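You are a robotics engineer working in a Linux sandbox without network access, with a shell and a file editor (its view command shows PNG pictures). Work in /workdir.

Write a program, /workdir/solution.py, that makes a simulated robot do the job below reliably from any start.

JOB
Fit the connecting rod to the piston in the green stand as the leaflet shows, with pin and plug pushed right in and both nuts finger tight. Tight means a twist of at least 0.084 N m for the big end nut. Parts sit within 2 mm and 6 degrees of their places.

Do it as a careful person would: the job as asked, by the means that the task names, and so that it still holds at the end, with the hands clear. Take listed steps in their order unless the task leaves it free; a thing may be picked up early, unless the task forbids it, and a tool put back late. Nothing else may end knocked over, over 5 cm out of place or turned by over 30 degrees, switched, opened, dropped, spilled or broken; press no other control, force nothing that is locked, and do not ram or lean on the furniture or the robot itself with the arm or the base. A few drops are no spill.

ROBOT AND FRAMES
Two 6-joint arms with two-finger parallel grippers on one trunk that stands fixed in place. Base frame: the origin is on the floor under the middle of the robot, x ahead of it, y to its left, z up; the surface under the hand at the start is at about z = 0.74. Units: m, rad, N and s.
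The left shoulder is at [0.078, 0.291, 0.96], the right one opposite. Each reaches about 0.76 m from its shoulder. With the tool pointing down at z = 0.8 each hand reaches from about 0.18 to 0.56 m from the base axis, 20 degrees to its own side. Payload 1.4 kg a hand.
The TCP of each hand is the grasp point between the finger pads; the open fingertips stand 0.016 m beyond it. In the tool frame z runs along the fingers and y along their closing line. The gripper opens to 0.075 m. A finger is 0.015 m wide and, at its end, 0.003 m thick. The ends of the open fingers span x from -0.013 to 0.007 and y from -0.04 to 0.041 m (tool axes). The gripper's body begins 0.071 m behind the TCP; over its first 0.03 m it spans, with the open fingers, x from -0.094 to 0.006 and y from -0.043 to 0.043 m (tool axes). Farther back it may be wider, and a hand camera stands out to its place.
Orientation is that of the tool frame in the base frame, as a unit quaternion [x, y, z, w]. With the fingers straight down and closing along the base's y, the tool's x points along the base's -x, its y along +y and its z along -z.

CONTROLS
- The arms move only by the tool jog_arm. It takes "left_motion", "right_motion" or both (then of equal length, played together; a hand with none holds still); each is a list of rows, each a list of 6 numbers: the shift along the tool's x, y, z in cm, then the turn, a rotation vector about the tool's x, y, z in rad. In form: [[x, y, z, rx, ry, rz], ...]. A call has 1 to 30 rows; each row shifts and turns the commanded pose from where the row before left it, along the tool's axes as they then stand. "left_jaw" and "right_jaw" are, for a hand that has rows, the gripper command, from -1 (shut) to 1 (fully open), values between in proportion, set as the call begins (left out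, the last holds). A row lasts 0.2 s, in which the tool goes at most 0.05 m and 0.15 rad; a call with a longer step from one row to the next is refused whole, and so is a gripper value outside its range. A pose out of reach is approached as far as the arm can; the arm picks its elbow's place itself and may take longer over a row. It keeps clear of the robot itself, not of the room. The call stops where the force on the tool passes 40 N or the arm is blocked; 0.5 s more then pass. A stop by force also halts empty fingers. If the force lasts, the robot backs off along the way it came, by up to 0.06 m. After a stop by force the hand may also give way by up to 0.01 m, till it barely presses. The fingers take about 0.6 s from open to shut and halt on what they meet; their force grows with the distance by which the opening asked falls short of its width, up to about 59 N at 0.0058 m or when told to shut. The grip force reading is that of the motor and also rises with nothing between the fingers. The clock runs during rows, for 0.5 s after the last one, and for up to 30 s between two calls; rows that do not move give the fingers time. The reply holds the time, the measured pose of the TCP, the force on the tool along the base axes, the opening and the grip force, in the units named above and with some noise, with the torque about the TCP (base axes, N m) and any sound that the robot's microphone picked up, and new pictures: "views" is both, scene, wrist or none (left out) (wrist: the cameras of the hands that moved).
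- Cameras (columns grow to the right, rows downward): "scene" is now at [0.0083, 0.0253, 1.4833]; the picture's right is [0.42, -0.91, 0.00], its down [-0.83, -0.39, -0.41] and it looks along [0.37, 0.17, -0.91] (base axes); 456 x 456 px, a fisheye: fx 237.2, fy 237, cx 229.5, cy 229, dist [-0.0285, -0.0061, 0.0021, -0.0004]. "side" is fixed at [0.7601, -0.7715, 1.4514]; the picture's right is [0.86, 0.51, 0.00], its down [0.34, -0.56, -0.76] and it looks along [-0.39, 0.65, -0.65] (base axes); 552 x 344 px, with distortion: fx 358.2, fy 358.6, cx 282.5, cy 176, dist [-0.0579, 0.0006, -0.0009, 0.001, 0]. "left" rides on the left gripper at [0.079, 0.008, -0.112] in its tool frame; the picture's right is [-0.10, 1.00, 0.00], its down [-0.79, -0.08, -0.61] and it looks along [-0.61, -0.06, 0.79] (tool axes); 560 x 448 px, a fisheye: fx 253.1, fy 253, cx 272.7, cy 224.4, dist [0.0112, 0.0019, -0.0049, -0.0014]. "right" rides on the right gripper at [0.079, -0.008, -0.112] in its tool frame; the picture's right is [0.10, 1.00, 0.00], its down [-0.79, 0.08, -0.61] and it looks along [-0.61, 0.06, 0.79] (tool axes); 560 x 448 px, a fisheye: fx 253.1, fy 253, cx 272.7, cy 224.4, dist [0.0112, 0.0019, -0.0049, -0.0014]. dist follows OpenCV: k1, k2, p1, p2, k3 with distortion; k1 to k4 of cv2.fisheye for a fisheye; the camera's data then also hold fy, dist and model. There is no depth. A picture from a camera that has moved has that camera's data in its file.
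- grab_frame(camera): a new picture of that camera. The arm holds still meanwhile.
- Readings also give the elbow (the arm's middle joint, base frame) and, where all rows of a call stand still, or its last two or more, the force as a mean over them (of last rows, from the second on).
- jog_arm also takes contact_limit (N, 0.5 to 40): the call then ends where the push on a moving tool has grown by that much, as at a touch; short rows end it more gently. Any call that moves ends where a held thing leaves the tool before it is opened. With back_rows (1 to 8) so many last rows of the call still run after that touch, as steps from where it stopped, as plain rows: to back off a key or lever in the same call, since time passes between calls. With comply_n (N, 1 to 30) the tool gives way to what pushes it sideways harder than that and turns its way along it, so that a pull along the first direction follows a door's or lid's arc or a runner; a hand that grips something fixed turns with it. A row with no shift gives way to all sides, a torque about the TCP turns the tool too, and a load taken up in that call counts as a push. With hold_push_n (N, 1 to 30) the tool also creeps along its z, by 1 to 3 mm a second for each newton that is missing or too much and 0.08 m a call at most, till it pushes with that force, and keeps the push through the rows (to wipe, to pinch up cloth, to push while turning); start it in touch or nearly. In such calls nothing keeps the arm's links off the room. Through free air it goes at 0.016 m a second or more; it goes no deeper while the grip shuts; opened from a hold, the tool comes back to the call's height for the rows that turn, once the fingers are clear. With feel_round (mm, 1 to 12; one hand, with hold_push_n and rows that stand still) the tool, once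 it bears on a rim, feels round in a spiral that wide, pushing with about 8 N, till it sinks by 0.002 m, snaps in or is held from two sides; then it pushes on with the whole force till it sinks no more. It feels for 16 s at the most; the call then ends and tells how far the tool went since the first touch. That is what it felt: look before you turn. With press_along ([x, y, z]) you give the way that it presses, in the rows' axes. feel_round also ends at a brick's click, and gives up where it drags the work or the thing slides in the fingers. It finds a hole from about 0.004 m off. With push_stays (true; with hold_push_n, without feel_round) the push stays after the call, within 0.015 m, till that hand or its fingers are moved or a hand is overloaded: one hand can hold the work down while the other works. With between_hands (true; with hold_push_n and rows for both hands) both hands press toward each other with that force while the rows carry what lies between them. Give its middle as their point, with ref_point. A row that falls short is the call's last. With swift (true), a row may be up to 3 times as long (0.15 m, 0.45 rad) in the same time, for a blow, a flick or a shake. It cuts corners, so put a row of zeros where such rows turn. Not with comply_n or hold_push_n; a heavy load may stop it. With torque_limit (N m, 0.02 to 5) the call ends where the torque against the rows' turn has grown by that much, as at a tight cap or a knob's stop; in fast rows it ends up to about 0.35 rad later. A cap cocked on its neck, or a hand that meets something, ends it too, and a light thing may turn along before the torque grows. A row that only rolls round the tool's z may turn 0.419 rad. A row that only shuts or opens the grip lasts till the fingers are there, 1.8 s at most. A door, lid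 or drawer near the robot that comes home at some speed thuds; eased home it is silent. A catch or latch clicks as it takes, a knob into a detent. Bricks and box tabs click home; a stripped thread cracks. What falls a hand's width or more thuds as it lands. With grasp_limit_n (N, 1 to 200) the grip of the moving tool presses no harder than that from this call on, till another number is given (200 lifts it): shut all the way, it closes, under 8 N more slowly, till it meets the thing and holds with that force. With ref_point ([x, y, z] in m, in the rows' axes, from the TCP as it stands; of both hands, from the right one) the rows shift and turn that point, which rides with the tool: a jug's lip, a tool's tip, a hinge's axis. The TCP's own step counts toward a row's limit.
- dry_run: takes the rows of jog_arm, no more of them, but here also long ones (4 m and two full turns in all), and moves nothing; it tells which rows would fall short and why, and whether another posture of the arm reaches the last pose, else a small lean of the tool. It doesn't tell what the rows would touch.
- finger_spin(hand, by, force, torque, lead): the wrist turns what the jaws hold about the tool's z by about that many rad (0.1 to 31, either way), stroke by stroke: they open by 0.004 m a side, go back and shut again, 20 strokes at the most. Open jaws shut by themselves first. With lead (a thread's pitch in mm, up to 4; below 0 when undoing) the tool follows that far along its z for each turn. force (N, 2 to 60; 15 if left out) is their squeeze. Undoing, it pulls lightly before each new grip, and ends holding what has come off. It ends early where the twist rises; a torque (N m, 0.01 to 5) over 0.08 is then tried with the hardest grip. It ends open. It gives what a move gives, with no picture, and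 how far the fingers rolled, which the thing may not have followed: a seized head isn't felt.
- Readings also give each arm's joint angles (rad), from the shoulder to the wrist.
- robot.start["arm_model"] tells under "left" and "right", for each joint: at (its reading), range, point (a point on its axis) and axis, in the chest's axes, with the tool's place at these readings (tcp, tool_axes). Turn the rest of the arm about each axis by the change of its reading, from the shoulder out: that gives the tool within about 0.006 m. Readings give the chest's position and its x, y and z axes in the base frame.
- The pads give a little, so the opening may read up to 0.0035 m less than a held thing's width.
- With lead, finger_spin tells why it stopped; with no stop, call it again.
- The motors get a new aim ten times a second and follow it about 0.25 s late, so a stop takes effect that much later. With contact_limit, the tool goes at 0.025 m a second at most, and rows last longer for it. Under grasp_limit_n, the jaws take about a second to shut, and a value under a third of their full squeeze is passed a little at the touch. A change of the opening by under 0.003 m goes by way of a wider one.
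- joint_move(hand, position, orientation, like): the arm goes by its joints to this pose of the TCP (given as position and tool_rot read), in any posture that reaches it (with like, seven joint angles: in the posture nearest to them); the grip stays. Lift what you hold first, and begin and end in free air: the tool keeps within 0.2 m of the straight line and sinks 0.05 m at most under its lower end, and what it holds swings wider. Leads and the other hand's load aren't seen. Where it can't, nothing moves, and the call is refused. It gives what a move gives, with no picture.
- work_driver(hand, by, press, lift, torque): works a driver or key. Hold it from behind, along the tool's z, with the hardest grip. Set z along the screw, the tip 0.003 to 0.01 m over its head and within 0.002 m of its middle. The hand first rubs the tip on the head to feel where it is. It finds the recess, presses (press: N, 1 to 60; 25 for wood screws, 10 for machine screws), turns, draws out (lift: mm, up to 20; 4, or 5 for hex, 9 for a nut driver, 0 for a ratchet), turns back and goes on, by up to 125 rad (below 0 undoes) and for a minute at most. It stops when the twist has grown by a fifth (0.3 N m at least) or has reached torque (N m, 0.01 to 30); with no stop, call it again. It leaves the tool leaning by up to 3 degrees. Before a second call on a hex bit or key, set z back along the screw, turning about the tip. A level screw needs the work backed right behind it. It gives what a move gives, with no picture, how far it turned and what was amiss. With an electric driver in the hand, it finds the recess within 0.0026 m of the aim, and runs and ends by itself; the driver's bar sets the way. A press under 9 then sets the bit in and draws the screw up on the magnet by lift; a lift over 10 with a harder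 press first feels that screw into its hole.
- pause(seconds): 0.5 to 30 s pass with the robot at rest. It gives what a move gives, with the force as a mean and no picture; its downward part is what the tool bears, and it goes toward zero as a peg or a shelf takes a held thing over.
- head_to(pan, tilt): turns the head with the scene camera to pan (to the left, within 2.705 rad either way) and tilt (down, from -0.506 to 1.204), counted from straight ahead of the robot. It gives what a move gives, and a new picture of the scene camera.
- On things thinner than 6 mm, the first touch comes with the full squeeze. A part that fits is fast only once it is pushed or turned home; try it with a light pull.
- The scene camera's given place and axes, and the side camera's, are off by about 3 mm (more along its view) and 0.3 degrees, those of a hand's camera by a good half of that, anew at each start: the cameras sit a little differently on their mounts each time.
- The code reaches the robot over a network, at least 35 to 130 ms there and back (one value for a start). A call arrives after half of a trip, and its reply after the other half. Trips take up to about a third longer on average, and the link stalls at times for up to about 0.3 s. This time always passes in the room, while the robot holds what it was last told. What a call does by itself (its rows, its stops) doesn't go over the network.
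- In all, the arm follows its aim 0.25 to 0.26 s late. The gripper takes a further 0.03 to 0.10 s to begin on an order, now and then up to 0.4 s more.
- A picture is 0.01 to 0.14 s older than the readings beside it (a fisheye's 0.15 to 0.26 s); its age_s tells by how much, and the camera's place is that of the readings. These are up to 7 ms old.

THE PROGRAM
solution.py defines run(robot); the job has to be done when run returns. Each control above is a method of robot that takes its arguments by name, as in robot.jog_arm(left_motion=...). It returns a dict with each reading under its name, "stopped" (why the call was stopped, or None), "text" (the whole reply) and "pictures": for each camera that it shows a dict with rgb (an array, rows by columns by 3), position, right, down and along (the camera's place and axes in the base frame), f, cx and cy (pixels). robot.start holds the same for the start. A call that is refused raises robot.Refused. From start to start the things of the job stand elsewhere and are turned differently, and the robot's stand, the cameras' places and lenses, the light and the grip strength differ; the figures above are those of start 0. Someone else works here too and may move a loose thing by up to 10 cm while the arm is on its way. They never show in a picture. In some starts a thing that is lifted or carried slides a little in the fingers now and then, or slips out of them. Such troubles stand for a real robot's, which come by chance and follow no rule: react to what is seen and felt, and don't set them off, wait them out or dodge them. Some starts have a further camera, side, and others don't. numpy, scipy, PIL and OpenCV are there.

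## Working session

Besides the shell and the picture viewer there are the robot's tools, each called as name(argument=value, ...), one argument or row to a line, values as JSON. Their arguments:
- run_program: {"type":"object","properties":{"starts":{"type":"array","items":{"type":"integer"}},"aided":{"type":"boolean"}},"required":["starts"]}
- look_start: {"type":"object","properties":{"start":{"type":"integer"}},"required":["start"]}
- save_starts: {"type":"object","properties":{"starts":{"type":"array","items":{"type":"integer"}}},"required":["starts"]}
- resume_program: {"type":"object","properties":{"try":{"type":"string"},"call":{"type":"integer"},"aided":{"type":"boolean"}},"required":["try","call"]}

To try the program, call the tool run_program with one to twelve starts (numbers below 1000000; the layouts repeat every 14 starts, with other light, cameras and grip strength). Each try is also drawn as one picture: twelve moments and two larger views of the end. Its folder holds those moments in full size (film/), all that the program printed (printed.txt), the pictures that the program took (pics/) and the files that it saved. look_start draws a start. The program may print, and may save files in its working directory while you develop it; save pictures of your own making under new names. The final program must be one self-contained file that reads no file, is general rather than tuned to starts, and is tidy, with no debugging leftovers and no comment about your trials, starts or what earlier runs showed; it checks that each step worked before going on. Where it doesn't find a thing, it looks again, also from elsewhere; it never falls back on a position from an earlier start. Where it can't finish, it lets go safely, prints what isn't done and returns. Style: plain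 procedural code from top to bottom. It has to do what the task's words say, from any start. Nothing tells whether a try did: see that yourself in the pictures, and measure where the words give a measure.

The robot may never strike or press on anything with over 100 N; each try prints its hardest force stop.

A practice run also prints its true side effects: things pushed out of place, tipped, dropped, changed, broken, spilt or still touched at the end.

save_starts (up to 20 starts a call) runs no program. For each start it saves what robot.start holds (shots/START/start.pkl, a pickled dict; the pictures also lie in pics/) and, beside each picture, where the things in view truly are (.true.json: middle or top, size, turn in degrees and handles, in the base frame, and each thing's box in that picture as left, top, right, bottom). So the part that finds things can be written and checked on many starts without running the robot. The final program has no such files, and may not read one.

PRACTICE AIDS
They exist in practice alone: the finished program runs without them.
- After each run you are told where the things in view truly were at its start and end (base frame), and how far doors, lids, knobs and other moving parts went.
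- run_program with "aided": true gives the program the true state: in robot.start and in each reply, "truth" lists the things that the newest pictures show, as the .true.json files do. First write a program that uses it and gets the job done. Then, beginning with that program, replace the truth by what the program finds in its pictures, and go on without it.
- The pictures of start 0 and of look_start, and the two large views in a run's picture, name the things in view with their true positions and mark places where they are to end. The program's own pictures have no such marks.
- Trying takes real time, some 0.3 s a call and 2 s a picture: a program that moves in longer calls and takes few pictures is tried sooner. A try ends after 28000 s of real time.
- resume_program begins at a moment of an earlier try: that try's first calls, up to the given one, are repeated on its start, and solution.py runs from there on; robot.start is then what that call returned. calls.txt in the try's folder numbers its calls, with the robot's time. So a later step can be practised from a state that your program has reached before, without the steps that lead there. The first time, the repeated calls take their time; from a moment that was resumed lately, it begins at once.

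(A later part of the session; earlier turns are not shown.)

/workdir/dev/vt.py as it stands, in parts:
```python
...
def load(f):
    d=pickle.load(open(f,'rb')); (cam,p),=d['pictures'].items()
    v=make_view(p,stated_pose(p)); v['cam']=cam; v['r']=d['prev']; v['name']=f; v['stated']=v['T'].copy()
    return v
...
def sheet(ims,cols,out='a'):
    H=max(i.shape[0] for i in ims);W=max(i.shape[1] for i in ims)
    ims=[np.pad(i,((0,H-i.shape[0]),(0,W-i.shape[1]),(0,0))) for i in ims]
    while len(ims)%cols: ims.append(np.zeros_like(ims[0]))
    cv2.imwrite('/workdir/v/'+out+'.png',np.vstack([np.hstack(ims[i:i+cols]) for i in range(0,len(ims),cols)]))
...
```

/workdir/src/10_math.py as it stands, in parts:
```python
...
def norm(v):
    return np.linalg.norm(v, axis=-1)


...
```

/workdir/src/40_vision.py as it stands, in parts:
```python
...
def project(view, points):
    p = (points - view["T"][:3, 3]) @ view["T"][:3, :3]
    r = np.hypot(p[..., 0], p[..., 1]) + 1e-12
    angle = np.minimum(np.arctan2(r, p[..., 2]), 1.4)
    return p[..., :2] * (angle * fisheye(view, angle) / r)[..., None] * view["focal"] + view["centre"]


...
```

```bash
cd /workdir; cat src/40_vision.py src/50_arm.py
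```

```text
# ---------------------------------------------------------------- cameras

def make_view(picture, camera_pose):
    """A picture with the pose of its camera; 'masks' lists meshes that hide things in it."""
    image = picture["rgb"].astype(np.float32)
    fine = image - cv2.GaussianBlur(image, (0, 0), 1.5)
    grain = 1.5 * np.median(np.abs(fine[image.sum(2) > 60]))
    return dict(image=image, grain=max(grain, 0.7), T=camera_pose, masks=[], dist=np.array(picture["dist"]),
                focal=np.array([picture["f"], picture["fy"]]), centre=np.array([picture["cx"], picture["cy"]]))


def stated_pose(picture):
    return pose(square(np.array([picture["right"], picture["down"], picture["along"]]).T), picture["position"])


def fisheye(view, angle):
    k, a2 = view["dist"], angle ** 2
    return 1 + a2 * (k[0] + a2 * (k[1] + a2 * (k[2] + a2 * k[3])))


def project(view, points):
    p = (points - view["T"][:3, 3]) @ view["T"][:3, :3]
    r = np.hypot(p[..., 0], p[..., 1]) + 1e-12
    angle = np.minimum(np.arctan2(r, p[..., 2]), 1.4)
    return p[..., :2] * (angle * fisheye(view, angle) / r)[..., None] * view["focal"] + view["centre"]


def rays(view, pixels):
    d = (pixels - view["centre"]) / view["focal"]
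    angle = r = np.minimum(norm(d), 1.3)
    for _ in range(4):
        angle = r / fisheye(view, angle)
    local = np.concatenate([unit(d) * np.sin(angle)[..., None], np.cos(angle)[..., None]], -1)
    return local @ view["T"][:3, :3].T


def on_level(view, pixels, z):
    """Where the pixels' rays meet a level plane."""
    d, eye = rays(view, pixels), view["T"][:3, 3]
    return eye + d * ((z - eye[2]) / np.minimum(d[..., 2], -1e-3))[..., None]


def in_frame(view, pixels, border=4):
    size = np.array(view["image"].shape[1::-1])
    inside = ((pixels > border) & (pixels < size - 1 - border)).all(-1)
    return inside & (norm((pixels - view["centre"]) / view["focal"]) < 1.04)


def lookup(image, pixels):
    pixels = pixels.astype(np.float32)
    return cv2.remap(image, pixels[..., 0], pixels[..., 1], cv2.INTER_LINEAR, borderMode=cv2.BORDER_REPLICATE)


# ---------------------------------------------------------------- fitting meshes to the edges in pictures

def hidden(eye, points, solid, slack=0.4 * MM):
    """Which points the solid hides from the eye."""
    corners = solid["tri"] - eye
    volume = np.linalg.det(corners)
    front = ((corners[:, 0] * solid["normal"]).sum(1) < 0) & (np.abs(volume) > 1e-13)
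    corners = corners[front]
    dual = np.cross(corners[:, [1, 2, 0]], corners[:, [2, 0, 1]]) / volume[front, None, None]
    sight = points - eye
    sight = (sight - slack * unit(sight)).T
    a, b, c = (dual[:, i] @ sight for i in range(3))
    return solid["sign"][front] @ ((a > 0) & (b > 0) & (c > 0) & (a + b + c > 1)) > 0


def edge_samples(view, solid, masks=(), spacing=3.0):
    """Points on the visible edges of a placed solid, with each edge's outward normal in the picture."""
    eye = view["T"][:3, 3]
    facing = np.einsum("efk,ek->ef", solid["flanks"], eye - solid["edge"].mean(1)) > 0
    rim = facing[:, 0] != facing[:, 1]
    crease = facing.all(1) & ((solid["flanks"][:, 0] * solid["flanks"][:, 1]).sum(1) < 0.85)
    chosen = np.flatnonzero((rim | crease) & (solid["paint"] != UNSEEN))
    ends = project(view, solid["edge"][chosen])
    length = norm(ends[:, 1] - ends[:, 0]) + 1e-6
    run = np.cumsum(length)
    marks = np.arange(spacing / 2, run[-1], spacing)
    which = np.searchsorted(run, marks)
    index, share = chosen[which], 1 - (run[which] - marks) / length[which]
    a, b = solid["edge"][index, 0], solid["edge"][index, 1]
    point = a + share[:, None] * (b - a)
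    lifted = point + 0.05 * MM * unit(solid["flanks"][index].sum(1))
    pixel = project(view, point)
    normal = unit(project(view, point + 0.1 * MM * unit(b - a)) - pixel)[:, ::-1] * [1, -1]
    normal *= np.where(((project(view, lifted) - pixel) * normal).sum(1) < 0, -1, 1)[:, None]
    keep = in_frame(view, pixel)
    for other in (solid, *masks, *view["masks"]):
        keep[keep] = ~hidden(eye, lifted[keep], other)
    found = dict(point=point, pixel=pixel, normal=normal, rim=rim[index], paint=solid["paint"][index],
                 index=index, share=share)
    return {key: value[keep] for key, value in found.items()}


def edge_offsets(view, samples, reach):
    """For each sample, how far along its normal the picture has an edge, and how clear that is (0 to 1)."""
    normal, step = samples["normal"], 0.5
    offsets = np.arange(-reach - 1.5, reach + 1.6, step)
    line = samples["pixel"][:, None] + offsets[:, None] * normal[:, None]
    tangent = (normal[:, ::-1] * [1, -1])[:, None]
    profile = sum(lookup(view["image"], line + side * tangent) for side in (-1.2, 0, 1.2)) / 3
    profile = profile ** 2 / (2 * profile.mean((1, 2), keepdims=True) + 2)
    slope = profile[:, 3:] - profile[:, :-3]
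    grey = slope.mean(2, keepdims=True)
    slope = np.sqrt(grey[..., 0] ** 2 + 3 * ((slope - grey) ** 2).mean(2))
    before, here, after = slope[:, :-2], slope[:, 1:-1], slope[:, 2:]
    offsets = (offsets[3:] + offsets[:-3])[1:-1] / 2
    clear = here ** 2 / (here ** 2 + (2 + 2 * view["grain"]) ** 2)
    merit = ((here >= before) & (here > after)) * clear * here ** 0.3 * np.exp(-(offsets / reach) ** 2)
    best = (np.arange(len(merit)), merit.argmax(1))
    peak = 0.5 * (after - before)[best] / np.maximum((2 * here - before - after)[best], 1e-6)
    return offsets[best[1]] + step * np.clip(peak, -0.5, 0.5), clear[best] ** 2 * (merit[best] > 0)


def crowded(samples):
    """Samples with another edge so near that the picture blurs the two into one."""
    apart = samples["pixel"][None] - samples["pixel"][:, None]
    normal = samples["normal"]
    across = np.abs((apart * normal[:, None]).sum(2))
    return ((across > 0.6) & (across < 2.8) & (norm(apart) < 3.2) & (np.abs(normal @ normal.T) > 0.9)).any(1)


def pixel_rates(view, samples, about):
    """How far each sample moves along its normal (px) as its solid is nudged about a point."""
    point, normal = samples["point"], samples["normal"]
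    rate = np.stack([((project(view, point + 1e-5 * e) - samples["pixel"]) * normal).sum(1) for e in np.eye(3)], 1)
    return np.hstack([rate, np.cross(point - about, rate)]) / 1e-5


def spread(mm, degrees):
    """Covariance of a nudge, from its usual sizes along and about the base axes."""
    return np.diag(np.r_[np.ones(3) * mm * MM, np.ones(3) * degrees * DEG] ** 2)


def moved_spread(covariance, lever):
    """The covariance of the same nudge, told about a point that lies a lever away."""
    A = np.eye(6)
    A[:3, 3:] = np.cross(np.eye(3), lever).T
    return A @ covariance @ A.T


def edge_terms(view, solid, masks, reach):
    """Samples of a placed solid, their offsets to the picture's edges (px), and their weights."""
    samples = edge_samples(view, solid, masks, spacing=2.0 if reach < 3 else 3.0)
    if "only" in view:
        keep = samples["rim"] & (samples["paint"] == view["only"])
        samples = {key: value[keep] for key, value in samples.items()}
    if not len(samples["point"]):
        return samples, np.zeros(0), np.zeros(0)
    offset, clear = edge_offsets(view, samples, reach)
    trust = np.where(crowded(samples), 0.15, 1.0) * np.where(samples["rim"], 1.0, 0.5)
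    samples["match"] = np.sqrt(clear) * np.exp(-0.5 * (offset / 0.7) ** 2)
    samples["trust"] = trust
    return samples, offset, clear * trust


def fit(views, solid, guess, covariance, masks=(), reaches=(7, 5, 4, 3, 2.5, 2, 2), begin=None):
    """The pose of a solid, near the guess, that lays its edges on those in the views.

    Returns the pose, the information that the pictures hold about it, and the share of edges that match."""
    T = guess if begin is None else begin
    stiffness = np.linalg.inv(covariance)
    for reach in reaches:
        here = placed(solid, T)
        terms = [(view, *edge_terms(view, here, masks, reach)) for view in views]
        terms = [t for t in terms if len(t[2])]
        if sum(len(t[2]) for t in terms) < 8:
            return guess, np.zeros((6, 6)), 0.0
        rates = np.vstack([pixel_rates(view, samples, T[:3, 3]) for view, samples, _, _ in terms])
        offset, weight = (np.concatenate([t[i] for t in terms]) for i in (2, 3))
        step = np.zeros(6)
        for scale in reach * np.array([0.6, 0.4, 0.25, 0.25]):
            w = weight / (1 + ((offset - rates @ step) / scale) ** 2) ** 2 / (0.3 * reach) ** 2
            information = rates.T @ (rates * w[:, None])
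            step = np.linalg.solve(information + stiffness, rates.T @ (w * offset) + stiffness @ between(T, guess))
        T = nudge(T, step)
    match, trust = (np.concatenate([t[1][key] for t in terms]) for key in ("match", "trust"))
    return T, information, float(match @ trust / trust.sum())


def greenness(view):
    colour = np.log(cv2.GaussianBlur(view["image"], (0, 0), 1.0) + 6)
    lead = np.minimum(colour[..., 1] - colour[..., 0] - 0.12, 1.5 * (colour[..., 1] - colour[..., 2]))
    return np.clip(lead / 0.2, 0, 1)


def best_shift(shade, pixels, weights, reach):
    """The shift (px) at which the weighted pixels gather most from a one-channel image, and that sum."""
    spots = np.round(pixels).astype(int)
    low = spots.min(0)
    stamp = np.zeros(np.ptp(spots, axis=0)[::-1] + 1, np.float32)
    np.add.at(stamp, tuple((spots - low).T[::-1]), weights)
    size = np.array(stamp.shape[::-1]) + 2 * reach
    patch = cv2.warpAffine(shade, np.c_[np.eye(2), reach - low], tuple(map(int, size)), flags=cv2.INTER_NEAREST)
    _, best, _, at = cv2.minMaxLoc(cv2.matchTemplate(patch, stamp, cv2.TM_CCORR))
    return np.array(at) - reach, best


def swung(view, T, pixel, step):
    """T swung about the camera so that what showed at a pixel shows a step away."""
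    a, b = rays(view, np.array([pixel, pixel + step]))
    return turn(unit(np.cross(a, b)) * np.arccos(min(a @ b, 1)), view["T"][:3, 3]) @ T


def rough_stand(view, solid, guess, covariance, reach):
    """The stand's pose from its green outline alone."""
    green = greenness(view)
    T = guess
    for span in (reach, reach // 3):
        samples = edge_samples(view, placed(solid, T))
        keep = samples["rim"] & (samples["paint"] == GREEN)
        if keep.sum() < 20:
            return guess
        pixel, normal = samples["pixel"][keep], samples["normal"][keep]
        step, _ = best_shift(cv2.GaussianBlur(green, (0, 0), 2.5), np.vstack([pixel - 5 * normal, pixel + 5 * normal]),
                             np.repeat([1.0, -0.8], len(pixel)), span)
        T = swung(view, T, pixel.mean(0), step)
    outline = dict(view, image=np.repeat(100 * green[..., None], 3, 2), grain=5.0, only=GREEN)
    return fit([outline], solid, guess, covariance, reaches=(18, 14, 10, 7, 5, 4), begin=T)[0]


# ---------------------------------------------------------------- the arms' geometry

def make_arm(start, hand):
    """Link lengths and joint limits, with the joints counted alike on both arms."""
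    model = start["arm_model"][hand]
    real = [0, 1, 3, 4, 5, 6]
    point = np.array(model["point"])[real] + start["chest position"]
    axis = np.array(model["axis"])[real]
    tool = pose(square(np.array(model["tool_axes"]).T), np.add(model["tcp"], start["chest position"]))
    wrist = point[4] + axis[4] * ((point[5] - point[4]) @ axis[4])
    arm = dict(hand=hand, base=np.r_[point[0, :2], point[1, 2]], wrist=apply(inv(tool), wrist),
               links=[norm((point[1] - point[0])[:2]), norm(point[2] - point[1]), norm(point[3] - point[2]),
                      norm(wrist - point[3])], limits=np.zeros((6, 2)))
    q = joints_for(arm, tool)[0]
    sense = np.sign((skeleton(arm, q)[2] * axis).sum(1))
    room = np.array(model["range"])[real] - np.array(model["at"])[real, None]
    arm["limits"] = np.sort(q[:, None] + sense[:, None] * room, axis=1)
    arm["limits"][2, 0] = 0.12
    return arm


def skeleton(arm, q):
    """Tool poses, joint places and joint axes for joint angles of any leading shape."""
    q = np.asarray(q)[..., None]
    out = np.cos(q[..., 0, :]) * EX + np.sin(q[..., 0, :]) * EY
    side = np.cross(EZ, out)
    places = [arm["base"] + 0 * out, arm["base"] + arm["links"][0] * out]
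    for i in (1, 2, 3):
        pitch = q[..., 1:i + 1, :].sum(-2)
        link = np.sin(pitch) * out + np.cos(pitch) * EZ
        places.append(places[-1] + arm["links"][i] * link)
    under = np.cross(side, link)
    z = np.cos(q[..., 4, :]) * link - np.sin(q[..., 4, :]) * side
    x = np.cos(q[..., 5, :]) * under + np.sin(q[..., 5, :]) * np.cross(z, under)
    T = np.zeros(z.shape[:-1] + (4, 4))
    T[..., :3, :3] = np.stack([x, np.cross(z, x), z], -1)
    T[..., :3, 3] = places[-1] - T[..., :3, :3] @ arm["wrist"]
    T[..., 3, 3] = 1
    return T, np.stack(places + places[-1:], -2), np.stack([EZ + 0 * out, side, side, side, under, z], -2)


def joints_for(arm, T):
    """Joint angles for tool poses, and the angle to spare at the nearest limit (below 0: out of reach)."""
    inset, upper, fore, last = arm["links"]
    wrist = T[..., :3, 3] + T[..., :3, :3] @ arm["wrist"] - arm["base"]
    out = unit(wrist * [1, 1, 0])
    side = np.cross(EZ, out)
    x, z = T[..., :3, 0], T[..., :3, 2]
    swing = np.arcsin(np.clip(-(z * side).sum(-1), -1, 1))
    pitch = np.pi - np.arctan2((z * out).sum(-1), -z[..., 2])
    under = np.cos(pitch)[..., None] * out - np.sin(pitch)[..., None] * EZ
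    roll = np.arctan2((x * np.cross(z, under)).sum(-1), (x * under).sum(-1))
    r = norm(wrist[..., :2]) - inset - last * np.sin(pitch)
    h = wrist[..., 2] - last * np.cos(pitch)
    stretch = (r * r + h * h - upper ** 2 - fore ** 2) / (2 * upper * fore)
    elbow = np.arccos(np.clip(stretch, -1, 1))
    lift = np.arctan2(r, h) - np.arctan2(fore * np.sin(elbow), upper + fore * np.cos(elbow))
    q = np.stack([np.arctan2(out[..., 1], out[..., 0]), lift, elbow, pitch - lift - elbow, swing, roll], -1)
    return q, np.minimum(q - arm["limits"][:, 0], arm["limits"][:, 1] - q).min(-1)


def jacobian(arm, q):
    T, places, axes = skeleton(arm, q)
    return np.concatenate([np.cross(axes, T[..., None, :3, 3] - places), axes], -1).swapaxes(-1, -2)
```

```bash
cd /workdir; cat dev/shapes.py dev/par.json dev/vt.py dev/mv2.py
```

```text
STEEL, COPPER, GREEN, BLACK, CREAM, UNSEEN = range(6)
PAR = dict(
 stand=dict(bx=42,by=70,bz=12,px=15,py0=34,py1=48,pz=132,sx=10,ox=14,sy=27,sz0=112,sz1=118,cz=132,hx=30,hy=58,hf=10,hz=16,rr=33,rz=20,pr=30,ptop=68,pin=26,bore=42,br=9.2,fx=28,box=10,boy=10,boz=56,cut=12,sx2=13,cz2=140,ph=0),
 rod=dict(L=108,w=33,t=9.5,sh=16,a=20,b=10,c=26,r=17,w0=6.5,w1=9.5,ts=7,er=11.5,et=9,eb=8.5,sy=25.5,sr=4,sl=38,s1=21,tr=3.8),
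 cap=dict(w=33,t=9.5,h=22,a=19,b=17,c=9,top=24,ri=14.5,rf=20,f1=12.5,hy=25.5,hr=4.4),
 shell=dict(ri=14.5,ro=17,rf=20,f0=10,f1=12.5))
def arc(r, z, sgn, n=16):
    return [(-r*np.cos(a), z+sgn*r*np.sin(a)) for a in np.linspace(0,np.pi,n+1)]
def m_rod(L,w,t,sh,a,b,c,r,w0,w1,ts,er,et,eb,sy,sr,sl,s1,tr):
    return join(plate(mirrored([(w,L),(w,L-sh),(a,L-sh),(b,L-c)])+arc(r,L,-1),-t,t,STEEL),
        plate(mirrored([(w0,9),(w1,L-c+.01)]),-ts,ts,STEEL), round_x([(eb,-et),(er-.7,-et),(er,-et+.7),(er,et-.7),(er-.7,et),(eb,et)],STEEL),
        *[round_z([(.01,L),(sr,L),(sr,L+s1),(tr,L+s1+1),(tr,L+sl-1.2),(tr-1.2,L+sl),(.01,L+sl)],STEEL,(0,s*sy),16) for s in (1,-1)])
def m_shell(ri,ro,rf,f0,f1,half=-1):
    return round_x([(ri,-f1),(rf,-f1),(rf,-f0),(ro,-f0),(ro,f0),(rf,f0),(rf,f1),(ri,f1)],COPPER,half)
def m_cap(w,t,h,a,b,c,top,ri,rf,f1,hy,hr):
    return join(plate(mirrored([(w,0),(w,h),(a,h),(a,b),(c,top)])+arc(16.5,0,1),-t,t,STEEL), m_shell(ri,17,rf,t,f1,1),
        *[round_z([(.01,h-1),(hr,h-1),(hr,h+.01),(.01,h+.01)],STEEL,(0,s*hy),16) for s in (1,-1)])
def m_stand(bx,by,bz,px,py0,py1,pz,sx,ox,sy,sz0,sz1,cz,hx,hy,hf,hz,rr,rz,pr,ptop,pin,bore,br,fx,box,boy,boz,cut,sx2,cz2,ph):
    P=[cuboid((-bx,bx),(-by,by),(0,bz),GREEN), round_z(tube(pr-1,rr,bz,rz),CREAM,n=40)]
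    for s in (1,-1):
        P.append(cuboid((-px,px),(s*py0,s*py1),(bz,pz),GREEN))
        U=[(ox,sz0),(ox,cz),(sx2,cz),(sx,cz2),(sx,sz1)]
        P.append(loft([[(x,s*y,z) for x,z in mirrored(U)] for y in (sy,py0)],STEEL))
        P+=[hexagon(hf,bz,hz,STEEL,(k*hx,s*hy),ph/5) for k in (1,-1)]
        a0,a1=np.arcsin(cut/pr),np.arcsin(cut/pin)
        ring=[(pr*np.cos(a),s*pr*np.sin(a)) for a in np.linspace(a0,np.pi-a0,18)]+[(pin*np.cos(a),s*pin*np.sin(a)) for a in np.linspace(np.pi-a1,a1,18)]
        P.append(loft([[(x,y,z) for x,y in ring] for z in (boz-3,ptop)],STEEL))
        P.append(plate(mirrored([(cut-.2,boz-3.1),(boy,boz)]),s*box,s*(fx-.02),STEEL))
    ring=[(np.clip(pr*np.cos(a),-fx,fx),pr*np.sin(a)) for a in np.arange(48)*np.pi/24]
    body=loft([[(x,y,z) for x,y in ring] for z in (14,boz-2.9)],STEEL)
    P.append(body)
    P.append(placed(round_x(tube(.01,br,-fx-.02,-fx+1),STEEL),shift((0,0,bore*MM))))
    M=join(*P)
    z=M['edge'][:,:,2]/MM
    M['paint']=np.where((np.abs(z-(boz-3))<.2).all(1),UNSEEN,M['paint'])
    return M
MK=dict(stand=m_stand,rod=m_rod,cap=m_cap,shell=m_shell)
PAR['hand']=dict(z0=9,xa0=5,xb0=-3,t0=2,z1=-15,xa1=5,xb1=-22,t1=7,z2=-45,xa2=5,xb2=-55,t2=18,z3=-62,xa3=5,xb3=-88,t3=22,y0=0,y1=0,y2=0,y3=0)
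def m_hand(gap=75,**p):
    F=[]
    for s in (1,-1):
        F.append(loft([[(p['xa%d'%i],s*(gap/2+p['y%d'%i]),p['z%d'%i]),(p['xa%d'%i],s*(gap/2+p['t%d'%i]),p['z%d'%i]),(p['xb%d'%i],s*(gap/2+p['t%d'%i]*.6),p['z%d'%i]),(p['xb%d'%i],s*(gap/2+p['y%d'%i]),p['z%d'%i])] for i in range(4)],BLACK))
    return join(*F,cuboid((-94,2),(-46,46),(-80,-63),UNSEEN))
MK['hand']=m_hand
def tool_of(r,h): return pose(Rotation.from_quat(r[h+'_tool_rot']).as_matrix(),r[h+'_position'])
{"stand": {"bx": 42.158617875014144, "by": 72.0, "bz": 12.996592653782242, "px": 16.169247105878814, "py0": 33.70594890727328, "py1": 47.43136177484503, "pz": 148.4232790661822, "sx": 10.16460226793943, "ox": 16.105196899435512, "sy": 27.51367562549509, "sz0": 127.21310162550296, "sz1": 135.48563900667125, "cz": 148.421961461652, "hx": 29.234368358352857, "hy": 60.52637595055145, "hf": 10.0777807729545, "hz": 19.385263499473933, "rr": 32.92771491425748, "rz": 22.997250745267724, "pr": 30.11553895972306, "ptop": 67.77073010217634, "pin": 26.16682779057494, "bore": 45.40808727719583, "br": 9.110139945622551, "fx": 27.190499079747198, "box": 10.368179180507207, "boy": 9.134848208591313, "boz": 58.590038847288795, "cut": 13.080563448120618, "sx2": 12.691340132123196, "cz2": 144.22128563716745, "ph": 0}, "rod": {"L": 108, "w": 33, "t": 9.5, "sh": 16, "a": 20, "b": 10, "c": 26, "r": 17, "w0": 6.5, "w1": 9.5, "ts": 7, "er": 11.5, "et": 9, "eb": 8.5, "sy": 25.5, "sr": 4, "sl": 38, "s1": 21, "tr": 3.8}, "cap": {"w": 33, "t": 9.5, "h": 22, "a": 19, "b": 17, "c": 9, "top": 24, "ri": 14.5, "rf": 20, "f1": 12.5, "hy": 25.5, "hr": 4.4}, "shell": {"ri": 14.5, "ro": 17, "rf": 20, "f0": 10, "f1": 12.5}, "hand": {"z0": 13.841798515513656, "xa0": 6.251916066355769, "xb0": -6.3670142403378645, "t0": 3.0158233761163507, "z1": -15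, "xa1": 8.309968177594946, "xb1": -27.38614790288822, "t1": 6.14629105157636, "z2": -45, "xa2": 8.567505943208923, "xb2": -45.379236095859575, "t2": 18.27735433861634, "z3": -60, "xa3": 9.548139722003055, "xb3": -75.77634433737845, "t3": 23.227606740321736, "y0": 0, "y1": 0, "y2": 0, "y3": 0}}import pickle,glob,json,os,sys,time
for f in ('../src/10_math.py','../src/20_mesh.py','../dev/shapes.py','../src/40_vision.py'):
    exec(open(os.path.join(os.path.dirname(os.path.abspath(__file__)),f)).read())
np.set_printoptions(precision=2,suppress=True,linewidth=200)
if os.path.exists('/workdir/dev/par.json'):
    for k,v in json.load(open('/workdir/dev/par.json')).items():
        if k in PAR: PAR[k].update({a:b for a,b in v.items() if a in PAR[k]})
def load(f):
    d=pickle.load(open(f,'rb')); (cam,p),=d['pictures'].items()
    v=make_view(p,stated_pose(p)); v['cam']=cam; v['r']=d['prev']; v['name']=f; v['stated']=v['T'].copy()
    return v
def draw(view,solids,sc=3,box=None,size=None,flip=True):
    S=[edge_samples(view,s,[o for o in solids if o is not s],spacing=1.5) for s in solids]
    px=np.vstack([s['pixel'] for s in S])
    if box is None:
        if len(px)==0: px=np.array([[0,0],[559,447.]])
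        lo=px.min(0)-12;hi=px.max(0)+12
    else: lo,hi=np.array(box[:2],float),np.array(box[2:],float)
    if size is not None:
        sc=min(size[0]/(hi-lo)[0],size[1]/(hi-lo)[1]); lo=(lo+hi)/2-np.array(size)/2/sc
    else: size=((hi-lo)*sc).astype(int)
    A=np.array([[sc,0,-lo[0]*sc],[0,sc,-lo[1]*sc]])
    im=np.clip(view['image']*min(2.5,120/np.median(view['image'][60:180,150:400])),0,255)
    im=cv2.warpAffine(im[:,:,::-1].astype(np.uint8),A,tuple(int(x) for x in size),flags=cv2.INTER_CUBIC)
    for s,c in zip(S,itertools.cycle([(0,0,255),(0,255,255),(255,0,255),(255,255,0)])):
        for p in (s['pixel']-lo)*sc: cv2.circle(im,tuple(np.round(p*16).astype(int)),10,c,-1,cv2.LINE_AA,4)
    return np.ascontiguousarray(im[::-1,::-1]) if flip else im
def sheet(ims,cols,out='a'):
    H=max(i.shape[0] for i in ims);W=max(i.shape[1] for i in ims)
    ims=[np.pad(i,((0,H-i.shape[0]),(0,W-i.shape[1]),(0,0))) for i in ims]
    while len(ims)%cols: ims.append(np.zeros_like(ims[0]))
    cv2.imwrite('/workdir/v/'+out+'.png',np.vstack([np.hstack(ims[i:i+cols]) for i in range(0,len(ims),cols)]))
def bundle(name,groups,free,its=6,sig=3.0,reach=None,quiet=False):
    """groups: dict(views,T,guess,cov); view may have 'kw' and 'L' (local transform)"""
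    P=PAR[name]; p0=np.array([P[k] for k in free],float); n=len(free)
    for it in range(its):
        rc=reach or (4 if it<its//3 else 3 if it<2*its//3 else 2)
        cache={}
        def meshes(kw):
            k=tuple(kw.items())
            if k not in cache:
                M=MK[name](**P,**kw); cache[k]=(M,[(MK[name](**dict(P,**{f:P[f]+.01}),**kw)['edge']-M['edge'])/.01 for f in free])
            return cache[k]
        H=np.eye(n)/sig**2; g=(p0-np.array([P[k] for k in free]))/sig**2; back=[]; sc=[]
        for G in groups:
            A=[];B=[];o=[];w=[]
            for v in G['views']:
                M,dM=meshes(v.get('kw',{}))
                s,off,wt=edge_terms(v,placed(M,G['T']),G.get('masks',()),rc)
                if len(off)==0: continue
                R=pixel_rates(v,s,G['T'][:3,3]); sh=s['share'][:,None]
                B.append(np.stack([(((d[s['index'],0]*(1-sh)+d[s['index'],1]*sh)@G['T'][:3,:3].T)*R[:,:3]).sum(1) for d in dM],1))
                A.append(R);o.append(off);w.append(wt/(1+(off/(rc*.35))**2)**(1 if rc>2 else 2)/.36); sc.append(s['match']@s['trust']/s['trust'].sum())
            if not A: back.append(None); continue
            A=np.vstack(A);B=np.vstack(B);o=np.concatenate(o);w=np.concatenate(w)
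            K=np.linalg.inv(G['cov']); Hi=np.linalg.inv(A.T@(A*w[:,None])+K); ga=A.T@(w*o)+K@between(G['T'],G['guess']); C=A.T@(B*w[:,None])
            H+=B.T@(B*w[:,None])-C.T@Hi@C; g+=B.T@(w*o)-C.T@Hi@ga; back.append((Hi,ga,C))
        d=np.linalg.solve(H,g)
        for k,x in zip(free,d): P[k]=float(P[k]+x)
        for G,b in zip(groups,back):
            if b: G['T']=nudge(G['T'],b[0]@(b[1]-b[2]@d))
    if not quiet: print(name,'score %.3f'%np.mean(sc),' '.join('%s=%.2f'%(k,P[k]) for k in P))
def save(): json.dump(PAR,open('/workdir/dev/par.json','w'))
MOUNT={'left':pose(rot([-.4967,-.5478,1.6016]),(.0788,.0077,-.113)),'right':pose(rot([-.5334,-.484,1.4155]),(.0788,-.0077,-.113))}
def own_mask(v):
    T=v['T']@inv(MOUNT[v['cam']]); g=1000*v['r'][v['cam']+'_finger_gap']
    v['masks']=[placed(m_hand(g+d,**PAR['hand']),T@shift((.002,0,.002))) for d in (-5,5)]
import pickle, time
S = {}
def hand_balls(gap):
    B = [(0.086, 0, -0.121, 0.022)] + [(x, 0, -0.116, 0.008) for x in (0, 0.02, 0.04, 0.06)]
    B += [(-0.044, 0, z, 0.034) for z in (-0.1, -0.13, -0.16)]
    B += [(x, y, -0.078, 0.016) for x in (-0.082, -0.057, -0.032, -0.006) for y in (-0.032, 0, 0.032)]
    for z, r, back in ((0.007, 0.003, -0.004), (0, 0.003, -0.009), (-0.008, .003, -0.016), (-0.018, 0.004, -0.025), (-0.03, 0.006, -0.04), (-0.044, 0.008, -0.058), (-0.06, 0.011, -0.085)):
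        B += [(x, s * (gap / 2 + r), z, r) for s in (1, -1) for x in np.linspace(back + r, 0.006 - r, 2 + int(-back / 0.02))]
    return np.array(B)
def box(T, lo, hi):
    lo, hi = np.array(lo) * MM, np.array(hi) * MM
    return inv(T @ shift((lo + hi) / 2)), (hi - lo) / 2
def clearance(T, balls, boxes):
    p = np.einsum('...ij,nj->...ni', T[..., :3, :3], balls[:, :3]) + T[..., None, :3, 3]
    d = p[..., 2] - BENCH
    for A, half in boxes:
        e = np.abs(apply(A, p)) - half
        d = np.minimum(d, norm(np.maximum(e, 0)) + np.minimum(e.max(-1), 0))
    return (d - balls[:, 3]).min(-1)
def meas(h): return pose(Rotation.from_quat(S['r'][h + '_tool_rot']).as_matrix(), S['r'][h + '_position'])
def qmeas(h): return joints_for(S[h], meas(h))[0]
def init(robot):
    S['r'] = robot.start; S['log'] = []
    for h in HANDS:
        S[h] = make_arm(robot.start, h); T = S[h]['C'] = meas(h)
        S['r'] = robot.joint_move(hand=h, position=T[:3, 3].tolist(), orientation=Rotation.from_matrix(T[:3, :3]).as_quat().tolist())
def play(robot, h, poses, extra=0, jaw=None, **kw):
    rows = []
    for B in poses:
        A = S[h]['C']; d = between(A, B); n = int(max(norm(d[:3]) / .048, norm(d[3:]) / .145)) + 1
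        for i in range(n):
            R = blend(A, B, i / n)[:3, :3]; rows.append([*(100 * d[:3] @ R / n).tolist(), *(d[3:] @ R / n).tolist()])
        S[h]['C'] = B
    rows += [[0] * 6] * extra
    if jaw is not None: kw[h + '_jaw'] = jaw
    for i in range(0, len(rows), 30):
        r = S['r'] = robot.jog_arm(**{h + '_motion': rows[i:i + 30]}, **kw)
        if r['stopped']:
            print('STOP', r['stopped']); S[h]['C'] = meas(h); break
    return r
BAND = np.array([5, 22, 13, 15, 11, 10]) * 1e-3
def line(a, b, step=0.08):
    return np.linspace(a, b, int(np.abs(b - a).max() / step) + 2)[1:]
def travel(robot, h, q, boxes, rng=np.random.default_rng(0), **kw):
    a = S[h]; q0 = qmeas(h); balls = hand_balls(.075)
    for k in range(300):
        vias = [] if k == 0 else [np.clip(x + np.array([0, -1, .5, 0, 0, 0]) * min(.6, .03 * k) + rng.normal(0, min(.3, .01 * k), 6), a['limits'][:, 0] + .1, a['limits'][:, 1] - .1) for x in ([(q0 + q) / 2] if k % 2 else [q0, q])]
        way = [q0] + vias + [q]
        Q = np.vstack([line(x, y, .02) for x, y in zip(way, way[1:])])
        c = clearance(skeleton(a, Q)[0], balls, boxes)
        if c.min() > min(.022, c[0] - .002): break
    else: print('no path'); return False
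    Q = np.vstack([line(x, y) for x, y in zip(way, way[1:])])
    dq = np.diff(np.vstack([q0, Q]), axis=0); sg = np.sign(dq)
    play(robot, h, skeleton(a, Q + sg * BAND)[0], extra=2, **kw)
    S['log'].append((h, way[-2], Q[-1] + sg[-1] * BAND, qmeas(h)))
    S['dq'] = q - way[-2]
    return True
def snap(robot, cam, name):
    r = robot.grab_frame(camera=cam)
    pickle.dump(dict(r, prev={k: v for k, v in S['r'].items() if k != 'pictures'} | dict(dq=S.get('dq'))), open(name + '.pkl', 'wb'))
    return r
```

```bash
cd /workdir; ls runs/005_start28 runs/006_start0 | tr '\n' ' '; cat solution.py | tail -40; cat dev/fs2.py dev/fk2.py; cat shots/0/pics/*scene*.true.json | head -c 2500
```

```text
runs/005_start28: calls.txt cap_l000.pkl cap_l001.pkl cap_l002.pkl cap_l003.pkl cap_l004.pkl cap_l005.pkl cap_l006.pkl cap_l007.pkl film film.png pics printed.txt rod_l008.pkl rod_l009.pkl rod_l010.pkl rod_l011.pkl rod_l012.pkl rod_l013.pkl rod_l014.pkl shell_l015.pkl shell_l016.pkl shell_l017.pkl shell_l018.pkl shell_l019.pkl shell_l020.pkl shell_l021.pkl solution.py  runs/006_start0: block_r043.pkl block_r044.pkl block_r045.pkl block_r046.pkl block_r047.pkl calls.txt film film.png log.pkl nut_r048.pkl nut_r049.pkl own_l0.pkl own_l1.pkl own_l2.pkl own_r0.pkl own_r1.pkl own_r2.pkl pics printed.txt scene.pkl shell_l020.pkl shell_l021.pkl shell_l022.pkl solution.py stand_l000.pkl stand_l001.pkl stand_l002.pkl stand_l003.pkl stand_l004.pkl stand_l005.pkl stand_l006.pkl stand_l007.pkl stand_l008.pkl stand_l009.pkl stand_l010.pkl stand_l011.pkl stand_l012.pkl stand_l013.pkl stand_l014.pkl stand_l015.pkl stand_l016.pkl stand_l017.pkl stand_l018.pkl stand_l019.pkl stand_r023.pkl stand_r024.pkl stand_r025.pkl stand_r026.pkl stand_r027.pkl stand_r028.pkl stand_r029.pkl stand_r030.pkl stand_r031.pkl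 stand_r032.pkl stand_r033.pkl stand_r034.pkl stand_r035.pkl stand_r036.pkl stand_r037.pkl stand_r038.pkl stand_r039.pkl stand_r040.pkl stand_r041.pkl stand_r042.pkl     else: print('no path'); return False
    Q = np.vstack([line(x, y) for x, y in zip(way, way[1:])])
    dq = np.diff(np.vstack([q0, Q]), axis=0); sg = np.sign(dq)
    play(robot, h, skeleton(a, Q + sg * BAND)[0], extra=2, **kw)
    S['log'].append((h, way[-2], Q[-1] + sg[-1] * BAND, qmeas(h)))
    S['dq'] = q - way[-2]
    return True
def snap(robot, cam, name):
    r = robot.grab_frame(camera=cam)
    pickle.dump(dict(r, prev={k: v for k, v in S['r'].items() if k != 'pictures'} | dict(dq=S.get('dq'))), open(name + '.pkl', 'wb'))
    return r
def run(robot):
    init(robot); t0 = time.time()
    pan = robot.start['head pan, tilt'][0]
    rng = np.random.default_rng(int(abs(pan) * 1000))
    ST = shift((.57, 0, .74))
    boxes = [box(ST, (-45, -72, 0), (45, 72, 18)), box(ST, (-32, -50, 0), (32, 50, 70)), box(ST, (-17, -50, 0), (17, 50, 145)), box(shift((.8, -.243, .74)), (-90, -220, 0), (100, 220, 270)), box(shift((0, 0, .74)), (0, -600, 0), (900, 600, 18))]
    balls = hand_balls(.075); n = 0
    for h in HANDS:
        s = 1 if h == 'left' else -1; a = S[h]
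        jobs = [('stand', (.57, 0, .80), .13, .2, 11), ('stand', (.57, 0, .80), .2, .33, 9)]
        if h == 'right': jobs += [('block', (.456, -.14, .76), .13, .16, 5), ('nut', (.617, -.313, .747), .13, .16, 2)]
        else: jobs += [('shell', (.437, -.025, .75), .13, .16, 3)]
        for name, target, d0, d1, count in jobs:
            done = 0
            while done < count:
                R = tool_axes(rng.uniform(-130, 130) * DEG, rng.uniform(-20, 75) * DEG, rng.normal(0, 25) * DEG)
                dirn = rot(EY * -rng.uniform(5, 22) * DEG) @ rot(EX * rng.uniform(-14, 14) * DEG) @ EZ
                T = pose(R, target - R @ (np.array([.079, 0, -.112]) + dirn * rng.uniform(d0, d1)))
                q, spare = joints_for(a, T)
                if spare < .1 or clearance(T, balls, boxes) < (.025 if name == 'stand' else .023): continue
                done += 1
                if travel(robot, h, q, boxes):
                    snap(robot, h, '%s_%s%03d' % (name, h[0], n)); n += 1
        travel(robot, h, joints_for(a, pose(tool_axes(0, 0.3), (.33, s * .35, .95)))[0], boxes)
        for jaw in (1, 0, -1):
            play(robot, h, [], extra=4, jaw=jaw); snap(robot, h, 'own_%s%d' % (h[0], jaw + 1))
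    S['r'] = robot.head_to(pan=0, tilt=0.95); snap(robot, 'scene', 'scene')
    pickle.dump(S['log'], open('log.pkl', 'wb'))
    print(time.time() - t0)
from vt import *
import vt
ST=shift((.57,0,.74)); F={k:v[0] for k,v in pickle.load(open('standfits2.pkl','rb')).items()}
k=72/PAR['stand']['by']
for p in PAR['stand']: PAR['stand'][p]*=k
PAR['stand']['ph']=0
G=[]
for f,T in F.items():
    v=load(f); own_mask(v); T=T.copy(); T[:3,3]=v['T'][:3,3]+k*(T[:3,3]-v['T'][:3,3])
    G.append(dict(views=[v],T=T,guess=ST,cov=moved_spread(spread(8,4),ST[:3,3]-tool_of(v['r'],v['cam'])[:3,3])))
free=[k for k in PAR['stand'] if k not in('by','ph')]
bundle('stand',G[:14]*2+G[14::2],free,5,reach=2)
M=m_stand(**PAR['stand']); out={}
for g in G:
    g['T'],I,sc=vt.fit(g['views'],M,ST,g['cov'],begin=g['T'],reaches=(3,2,2,2)); out[g['views'][0]['name']]=(g['T'],I,sc)
pickle.dump(out,open('standfits2.pkl','wb')); save()
from vt import *
exec(open('../src/50_arm.py').read())
np.set_printoptions(precision=1)
D=pickle.load(open('kin.pkl','rb'))
def grav(a,q):
    T,P,A=skeleton(a,q)
    ms=[((P[1]+P[2])/2,1.5,1),((P[2]+P[3])/2,1.0,2),((P[3]+P[4])/2,.45,3),(P[4]+T[:3,2]*.02,.35,4),(apply(T,[-.04,0,-.08]),.6,5)]
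    return np.array([sum(np.cross(p-P[j],-9.8*m*EZ)@A[j] for p,m,k in ms if k>=j) for j in range(6)])
def feats(a,l,kinds):
    q=l['q']; J=jacobian(a,q); g=grav(a,q); R=l['rd'][:3,:3]; out=[]
    for k in kinds:
        if k=='off': out.append(J)
        if k=='grav': out.append(J*(g/np.array([1,10,5,1.5,1,.1])))
        if k=='gsign': out.append(J*np.tanh(g/.05))
        if k=='dir': out.append(J*np.sign(l['dq']))
        if k=='lin': out.append(J*(q-[0,.8,1.2,.5,0,0]))
        if k[:3]=='sin': out+= [J*np.sin(int(k[3:])*q),J*np.cos(int(k[3:])*q)]
        if k=='tool': out.append(np.block([[R*.1,0*R],[0*R,R]]))
        if k=='base':
            A=np.eye(6); A[:3,3:]=np.cross(np.eye(3),l['rd'][:3,3]-a['base']).T; A[:3,:3]*=.1; out.append(A)
    return np.hstack(out)
if __name__=='__main__':
  for h in HANDS:
    keys=[k for k in D if k[1]==h]
    for kinds in (['off'],['off','grav'],['off','gsign'],['off','dir'],['off','lin'],['off','sin1'],['off','tool'],['off','base'],['off','grav','gsign','dir'],['off','grav','gsign','dir','lin'],['off','grav','gsign','dir','sin1','sin2'],['off','grav','gsign','dir','lin','tool','base']):
        X=[];Y=[]
        for i,k in enumerate(keys):
            a,m,L=D[k]
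            for l in L:
                Z=np.zeros((6,9*len(keys))); Z[:,9*i:9*i+6]=jacobian(a,l['q'])*.2; Z[:3,9*i+6:9*i+9]=l['rd'][:3,:3]*.03
                X.append(np.hstack([feats(a,l,kinds),Z])); Y.append(between(l['rd'],l['true'])*1000)
        X=np.array(X);Y=np.array(Y); W0=np.array([1,1,1,.25,.25,.25]); w=np.ones(len(Y))
        for _ in range(6):
            A=(X*W0[:,None]*w[:,None,None]).reshape(-1,X.shape[2]); b=(Y*W0*w[:,None]).ravel()
            c=np.linalg.solve(A.T@A+np.eye(A.shape[1])/30**2,A.T@b); E=Y-X@c
            w=1/np.sqrt(1+(norm(E*W0)/3)**2)
        print(h[0],kinds,1.48*np.median(np.abs(E),0),E.std(0))
        if len(kinds) in(4,7): print(c[:-9*len(keys)].reshape(-1,6))
{"time_s": 0.0, "things": [{"name": "connecting rod", "centre": [0.432, 0.104, 0.749], "size": [0.066, 0.019, 0.158], "yaw": -76.0, "tilt": 90, "foot_top_z": [0.74, 0.759], "box": [247, 189, 267, 230]}, {"name": "gudgeon pin", "centre": [0.45, -0.119, 0.758], "size": [0.016, 0.016, 0.041], "yaw": -76.0, "tilt": 90, "foot_top_z": [0.75, 0.766], "box": [315, 221, 319, 234]}, {"name": "pin plug", "centre": [0.462, -0.163, 0.758], "size": [0.016, 0.016, 0.02], "yaw": -76.0, "tilt": 90, "foot_top_z": [0.749, 0.766]}, {"name": "bearing shell", "centre": [0.437, -0.025, 0.75], "size": [0.04, 0.025, 0.02], "yaw": 27.0, "tilt": 0, "foot_top_z": [0.74, 0.76], "box": [288, 215, 297, 225]}, {"name": "rod cap", "centre": [0.402, 0.307, 0.752], "size": [0.066, 0.019, 0.024], "yaw": -13.0, "tilt": 0, "foot_top_z": [0.74, 0.764], "box": [195, 186, 210, 201]}, {"name": "big end nut", "centre": [0.645, -0.196, 0.746], "size": [0.013, 0.015, 0.013], "yaw": 20.0, "tilt": 0, "foot_top_z": [0.74, 0.753]}, {"name": "big end nut", "centre": [0.617, -0.313, 0.746], "size": [0.013, 0.015, 0.013], "yaw":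 2.0, "tilt": 0, "foot_top_z": [0.74, 0.753]}, {"name": "engine piston", "centre": [0.57, 0.0, 0.781], "size": [0.06, 0.06, 0.054], "yaw": -90.0, "tilt": 0, "foot_top_z": [0.754, 0.808], "box": [289, 175, 309, 196]}, {"name": "pin block", "centre": [0.462, -0.167, 0.747], "size": [0.146, 0.056, 0.014], "yaw": -76.0, "tilt": 0, "foot_top_z": [0.74, 0.754], "box": [310, 221, 346, 243]}]}
```

View /workdir/start0/pics/000_scene.png

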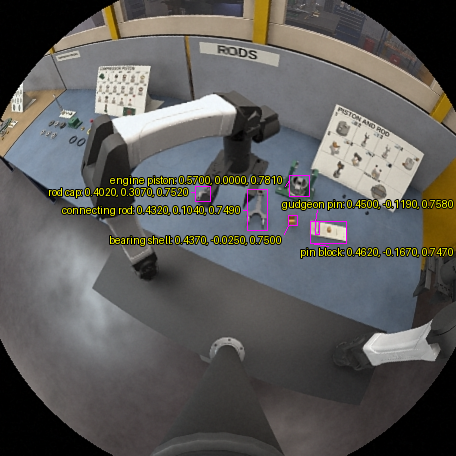

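```bash
cd /workdir/dev; cat > p1.py <<'E'
from vt import *
ims=[]
for nm,key in (('rod','connecting rod'),('cap','rod cap')):
  for f in sorted(glob.glob('../runs/005_start28/%s*.pkl'%nm))[:6]:
    v=load(f); d=pickle.load(open(f,'rb'))
    t=[x for x in d['truth'] if x['name']==key]
    if not t: print(f,'none'); continue
    t=t[0]; c=project(v,np.array(t['centre'])); dist=norm(v['T'][:3,3]-t['centre']); r=253*(max(t['size'])*.62)/dist
    print(f,t['centre'],t['yaw'],dist)
    lo=c-r; sc=300/(2*r)
    im=cv2.warpAffine(np.clip(v['image']*1.3,0,255)[:,:,::-1].astype(np.uint8),np.array([[sc,0,-lo[0]*sc],[0,sc,-lo[1]*sc]]),(300,300),flags=cv2.INTER_CUBIC)[::-1,::-1]
    ims.append(im)
sheet(ims,4)
E
python3 p1.py
```

```text
../runs/005_start28/rod_l008.pkl [0.432, 0.104, 0.749] -76.0 0.16608184729223122
../runs/005_start28/rod_l009.pkl [0.432, 0.104, 0.749] -76.0 0.18308743812725112
../runs/005_start28/rod_l010.pkl [0.432, 0.104, 0.749] -76.0 0.16629158126616034
../runs/005_start28/rod_l011.pkl [0.432, 0.104, 0.749] -76.0 0.17976000667556727
../runs/005_start28/rod_l012.pkl [0.432, 0.104, 0.749] -76.0 0.18731262637633372
../runs/005_start28/rod_l013.pkl [0.432, 0.104, 0.749] -76.0 0.18612528038931192
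../runs/005_start28/cap_l000.pkl [0.402, 0.307, 0.752] -13.0 0.1832893886726671
../runs/005_start28/cap_l001.pkl [0.402, 0.307, 0.752] -13.0 0.17958633021474663
../runs/005_start28/cap_l002.pkl [0.402, 0.307, 0.752] -13.0 0.17722872227717493
../runs/005_start28/cap_l003.pkl [0.402, 0.307, 0.752] -13.0 0.18251350634953023
../runs/005_start28/cap_l004.pkl [0.402, 0.307, 0.752] -13.0 0.18264750203602567
../runs/005_start28/cap_l005.pkl [0.402, 0.307, 0.752] -13.0 0.18440124728428492
```

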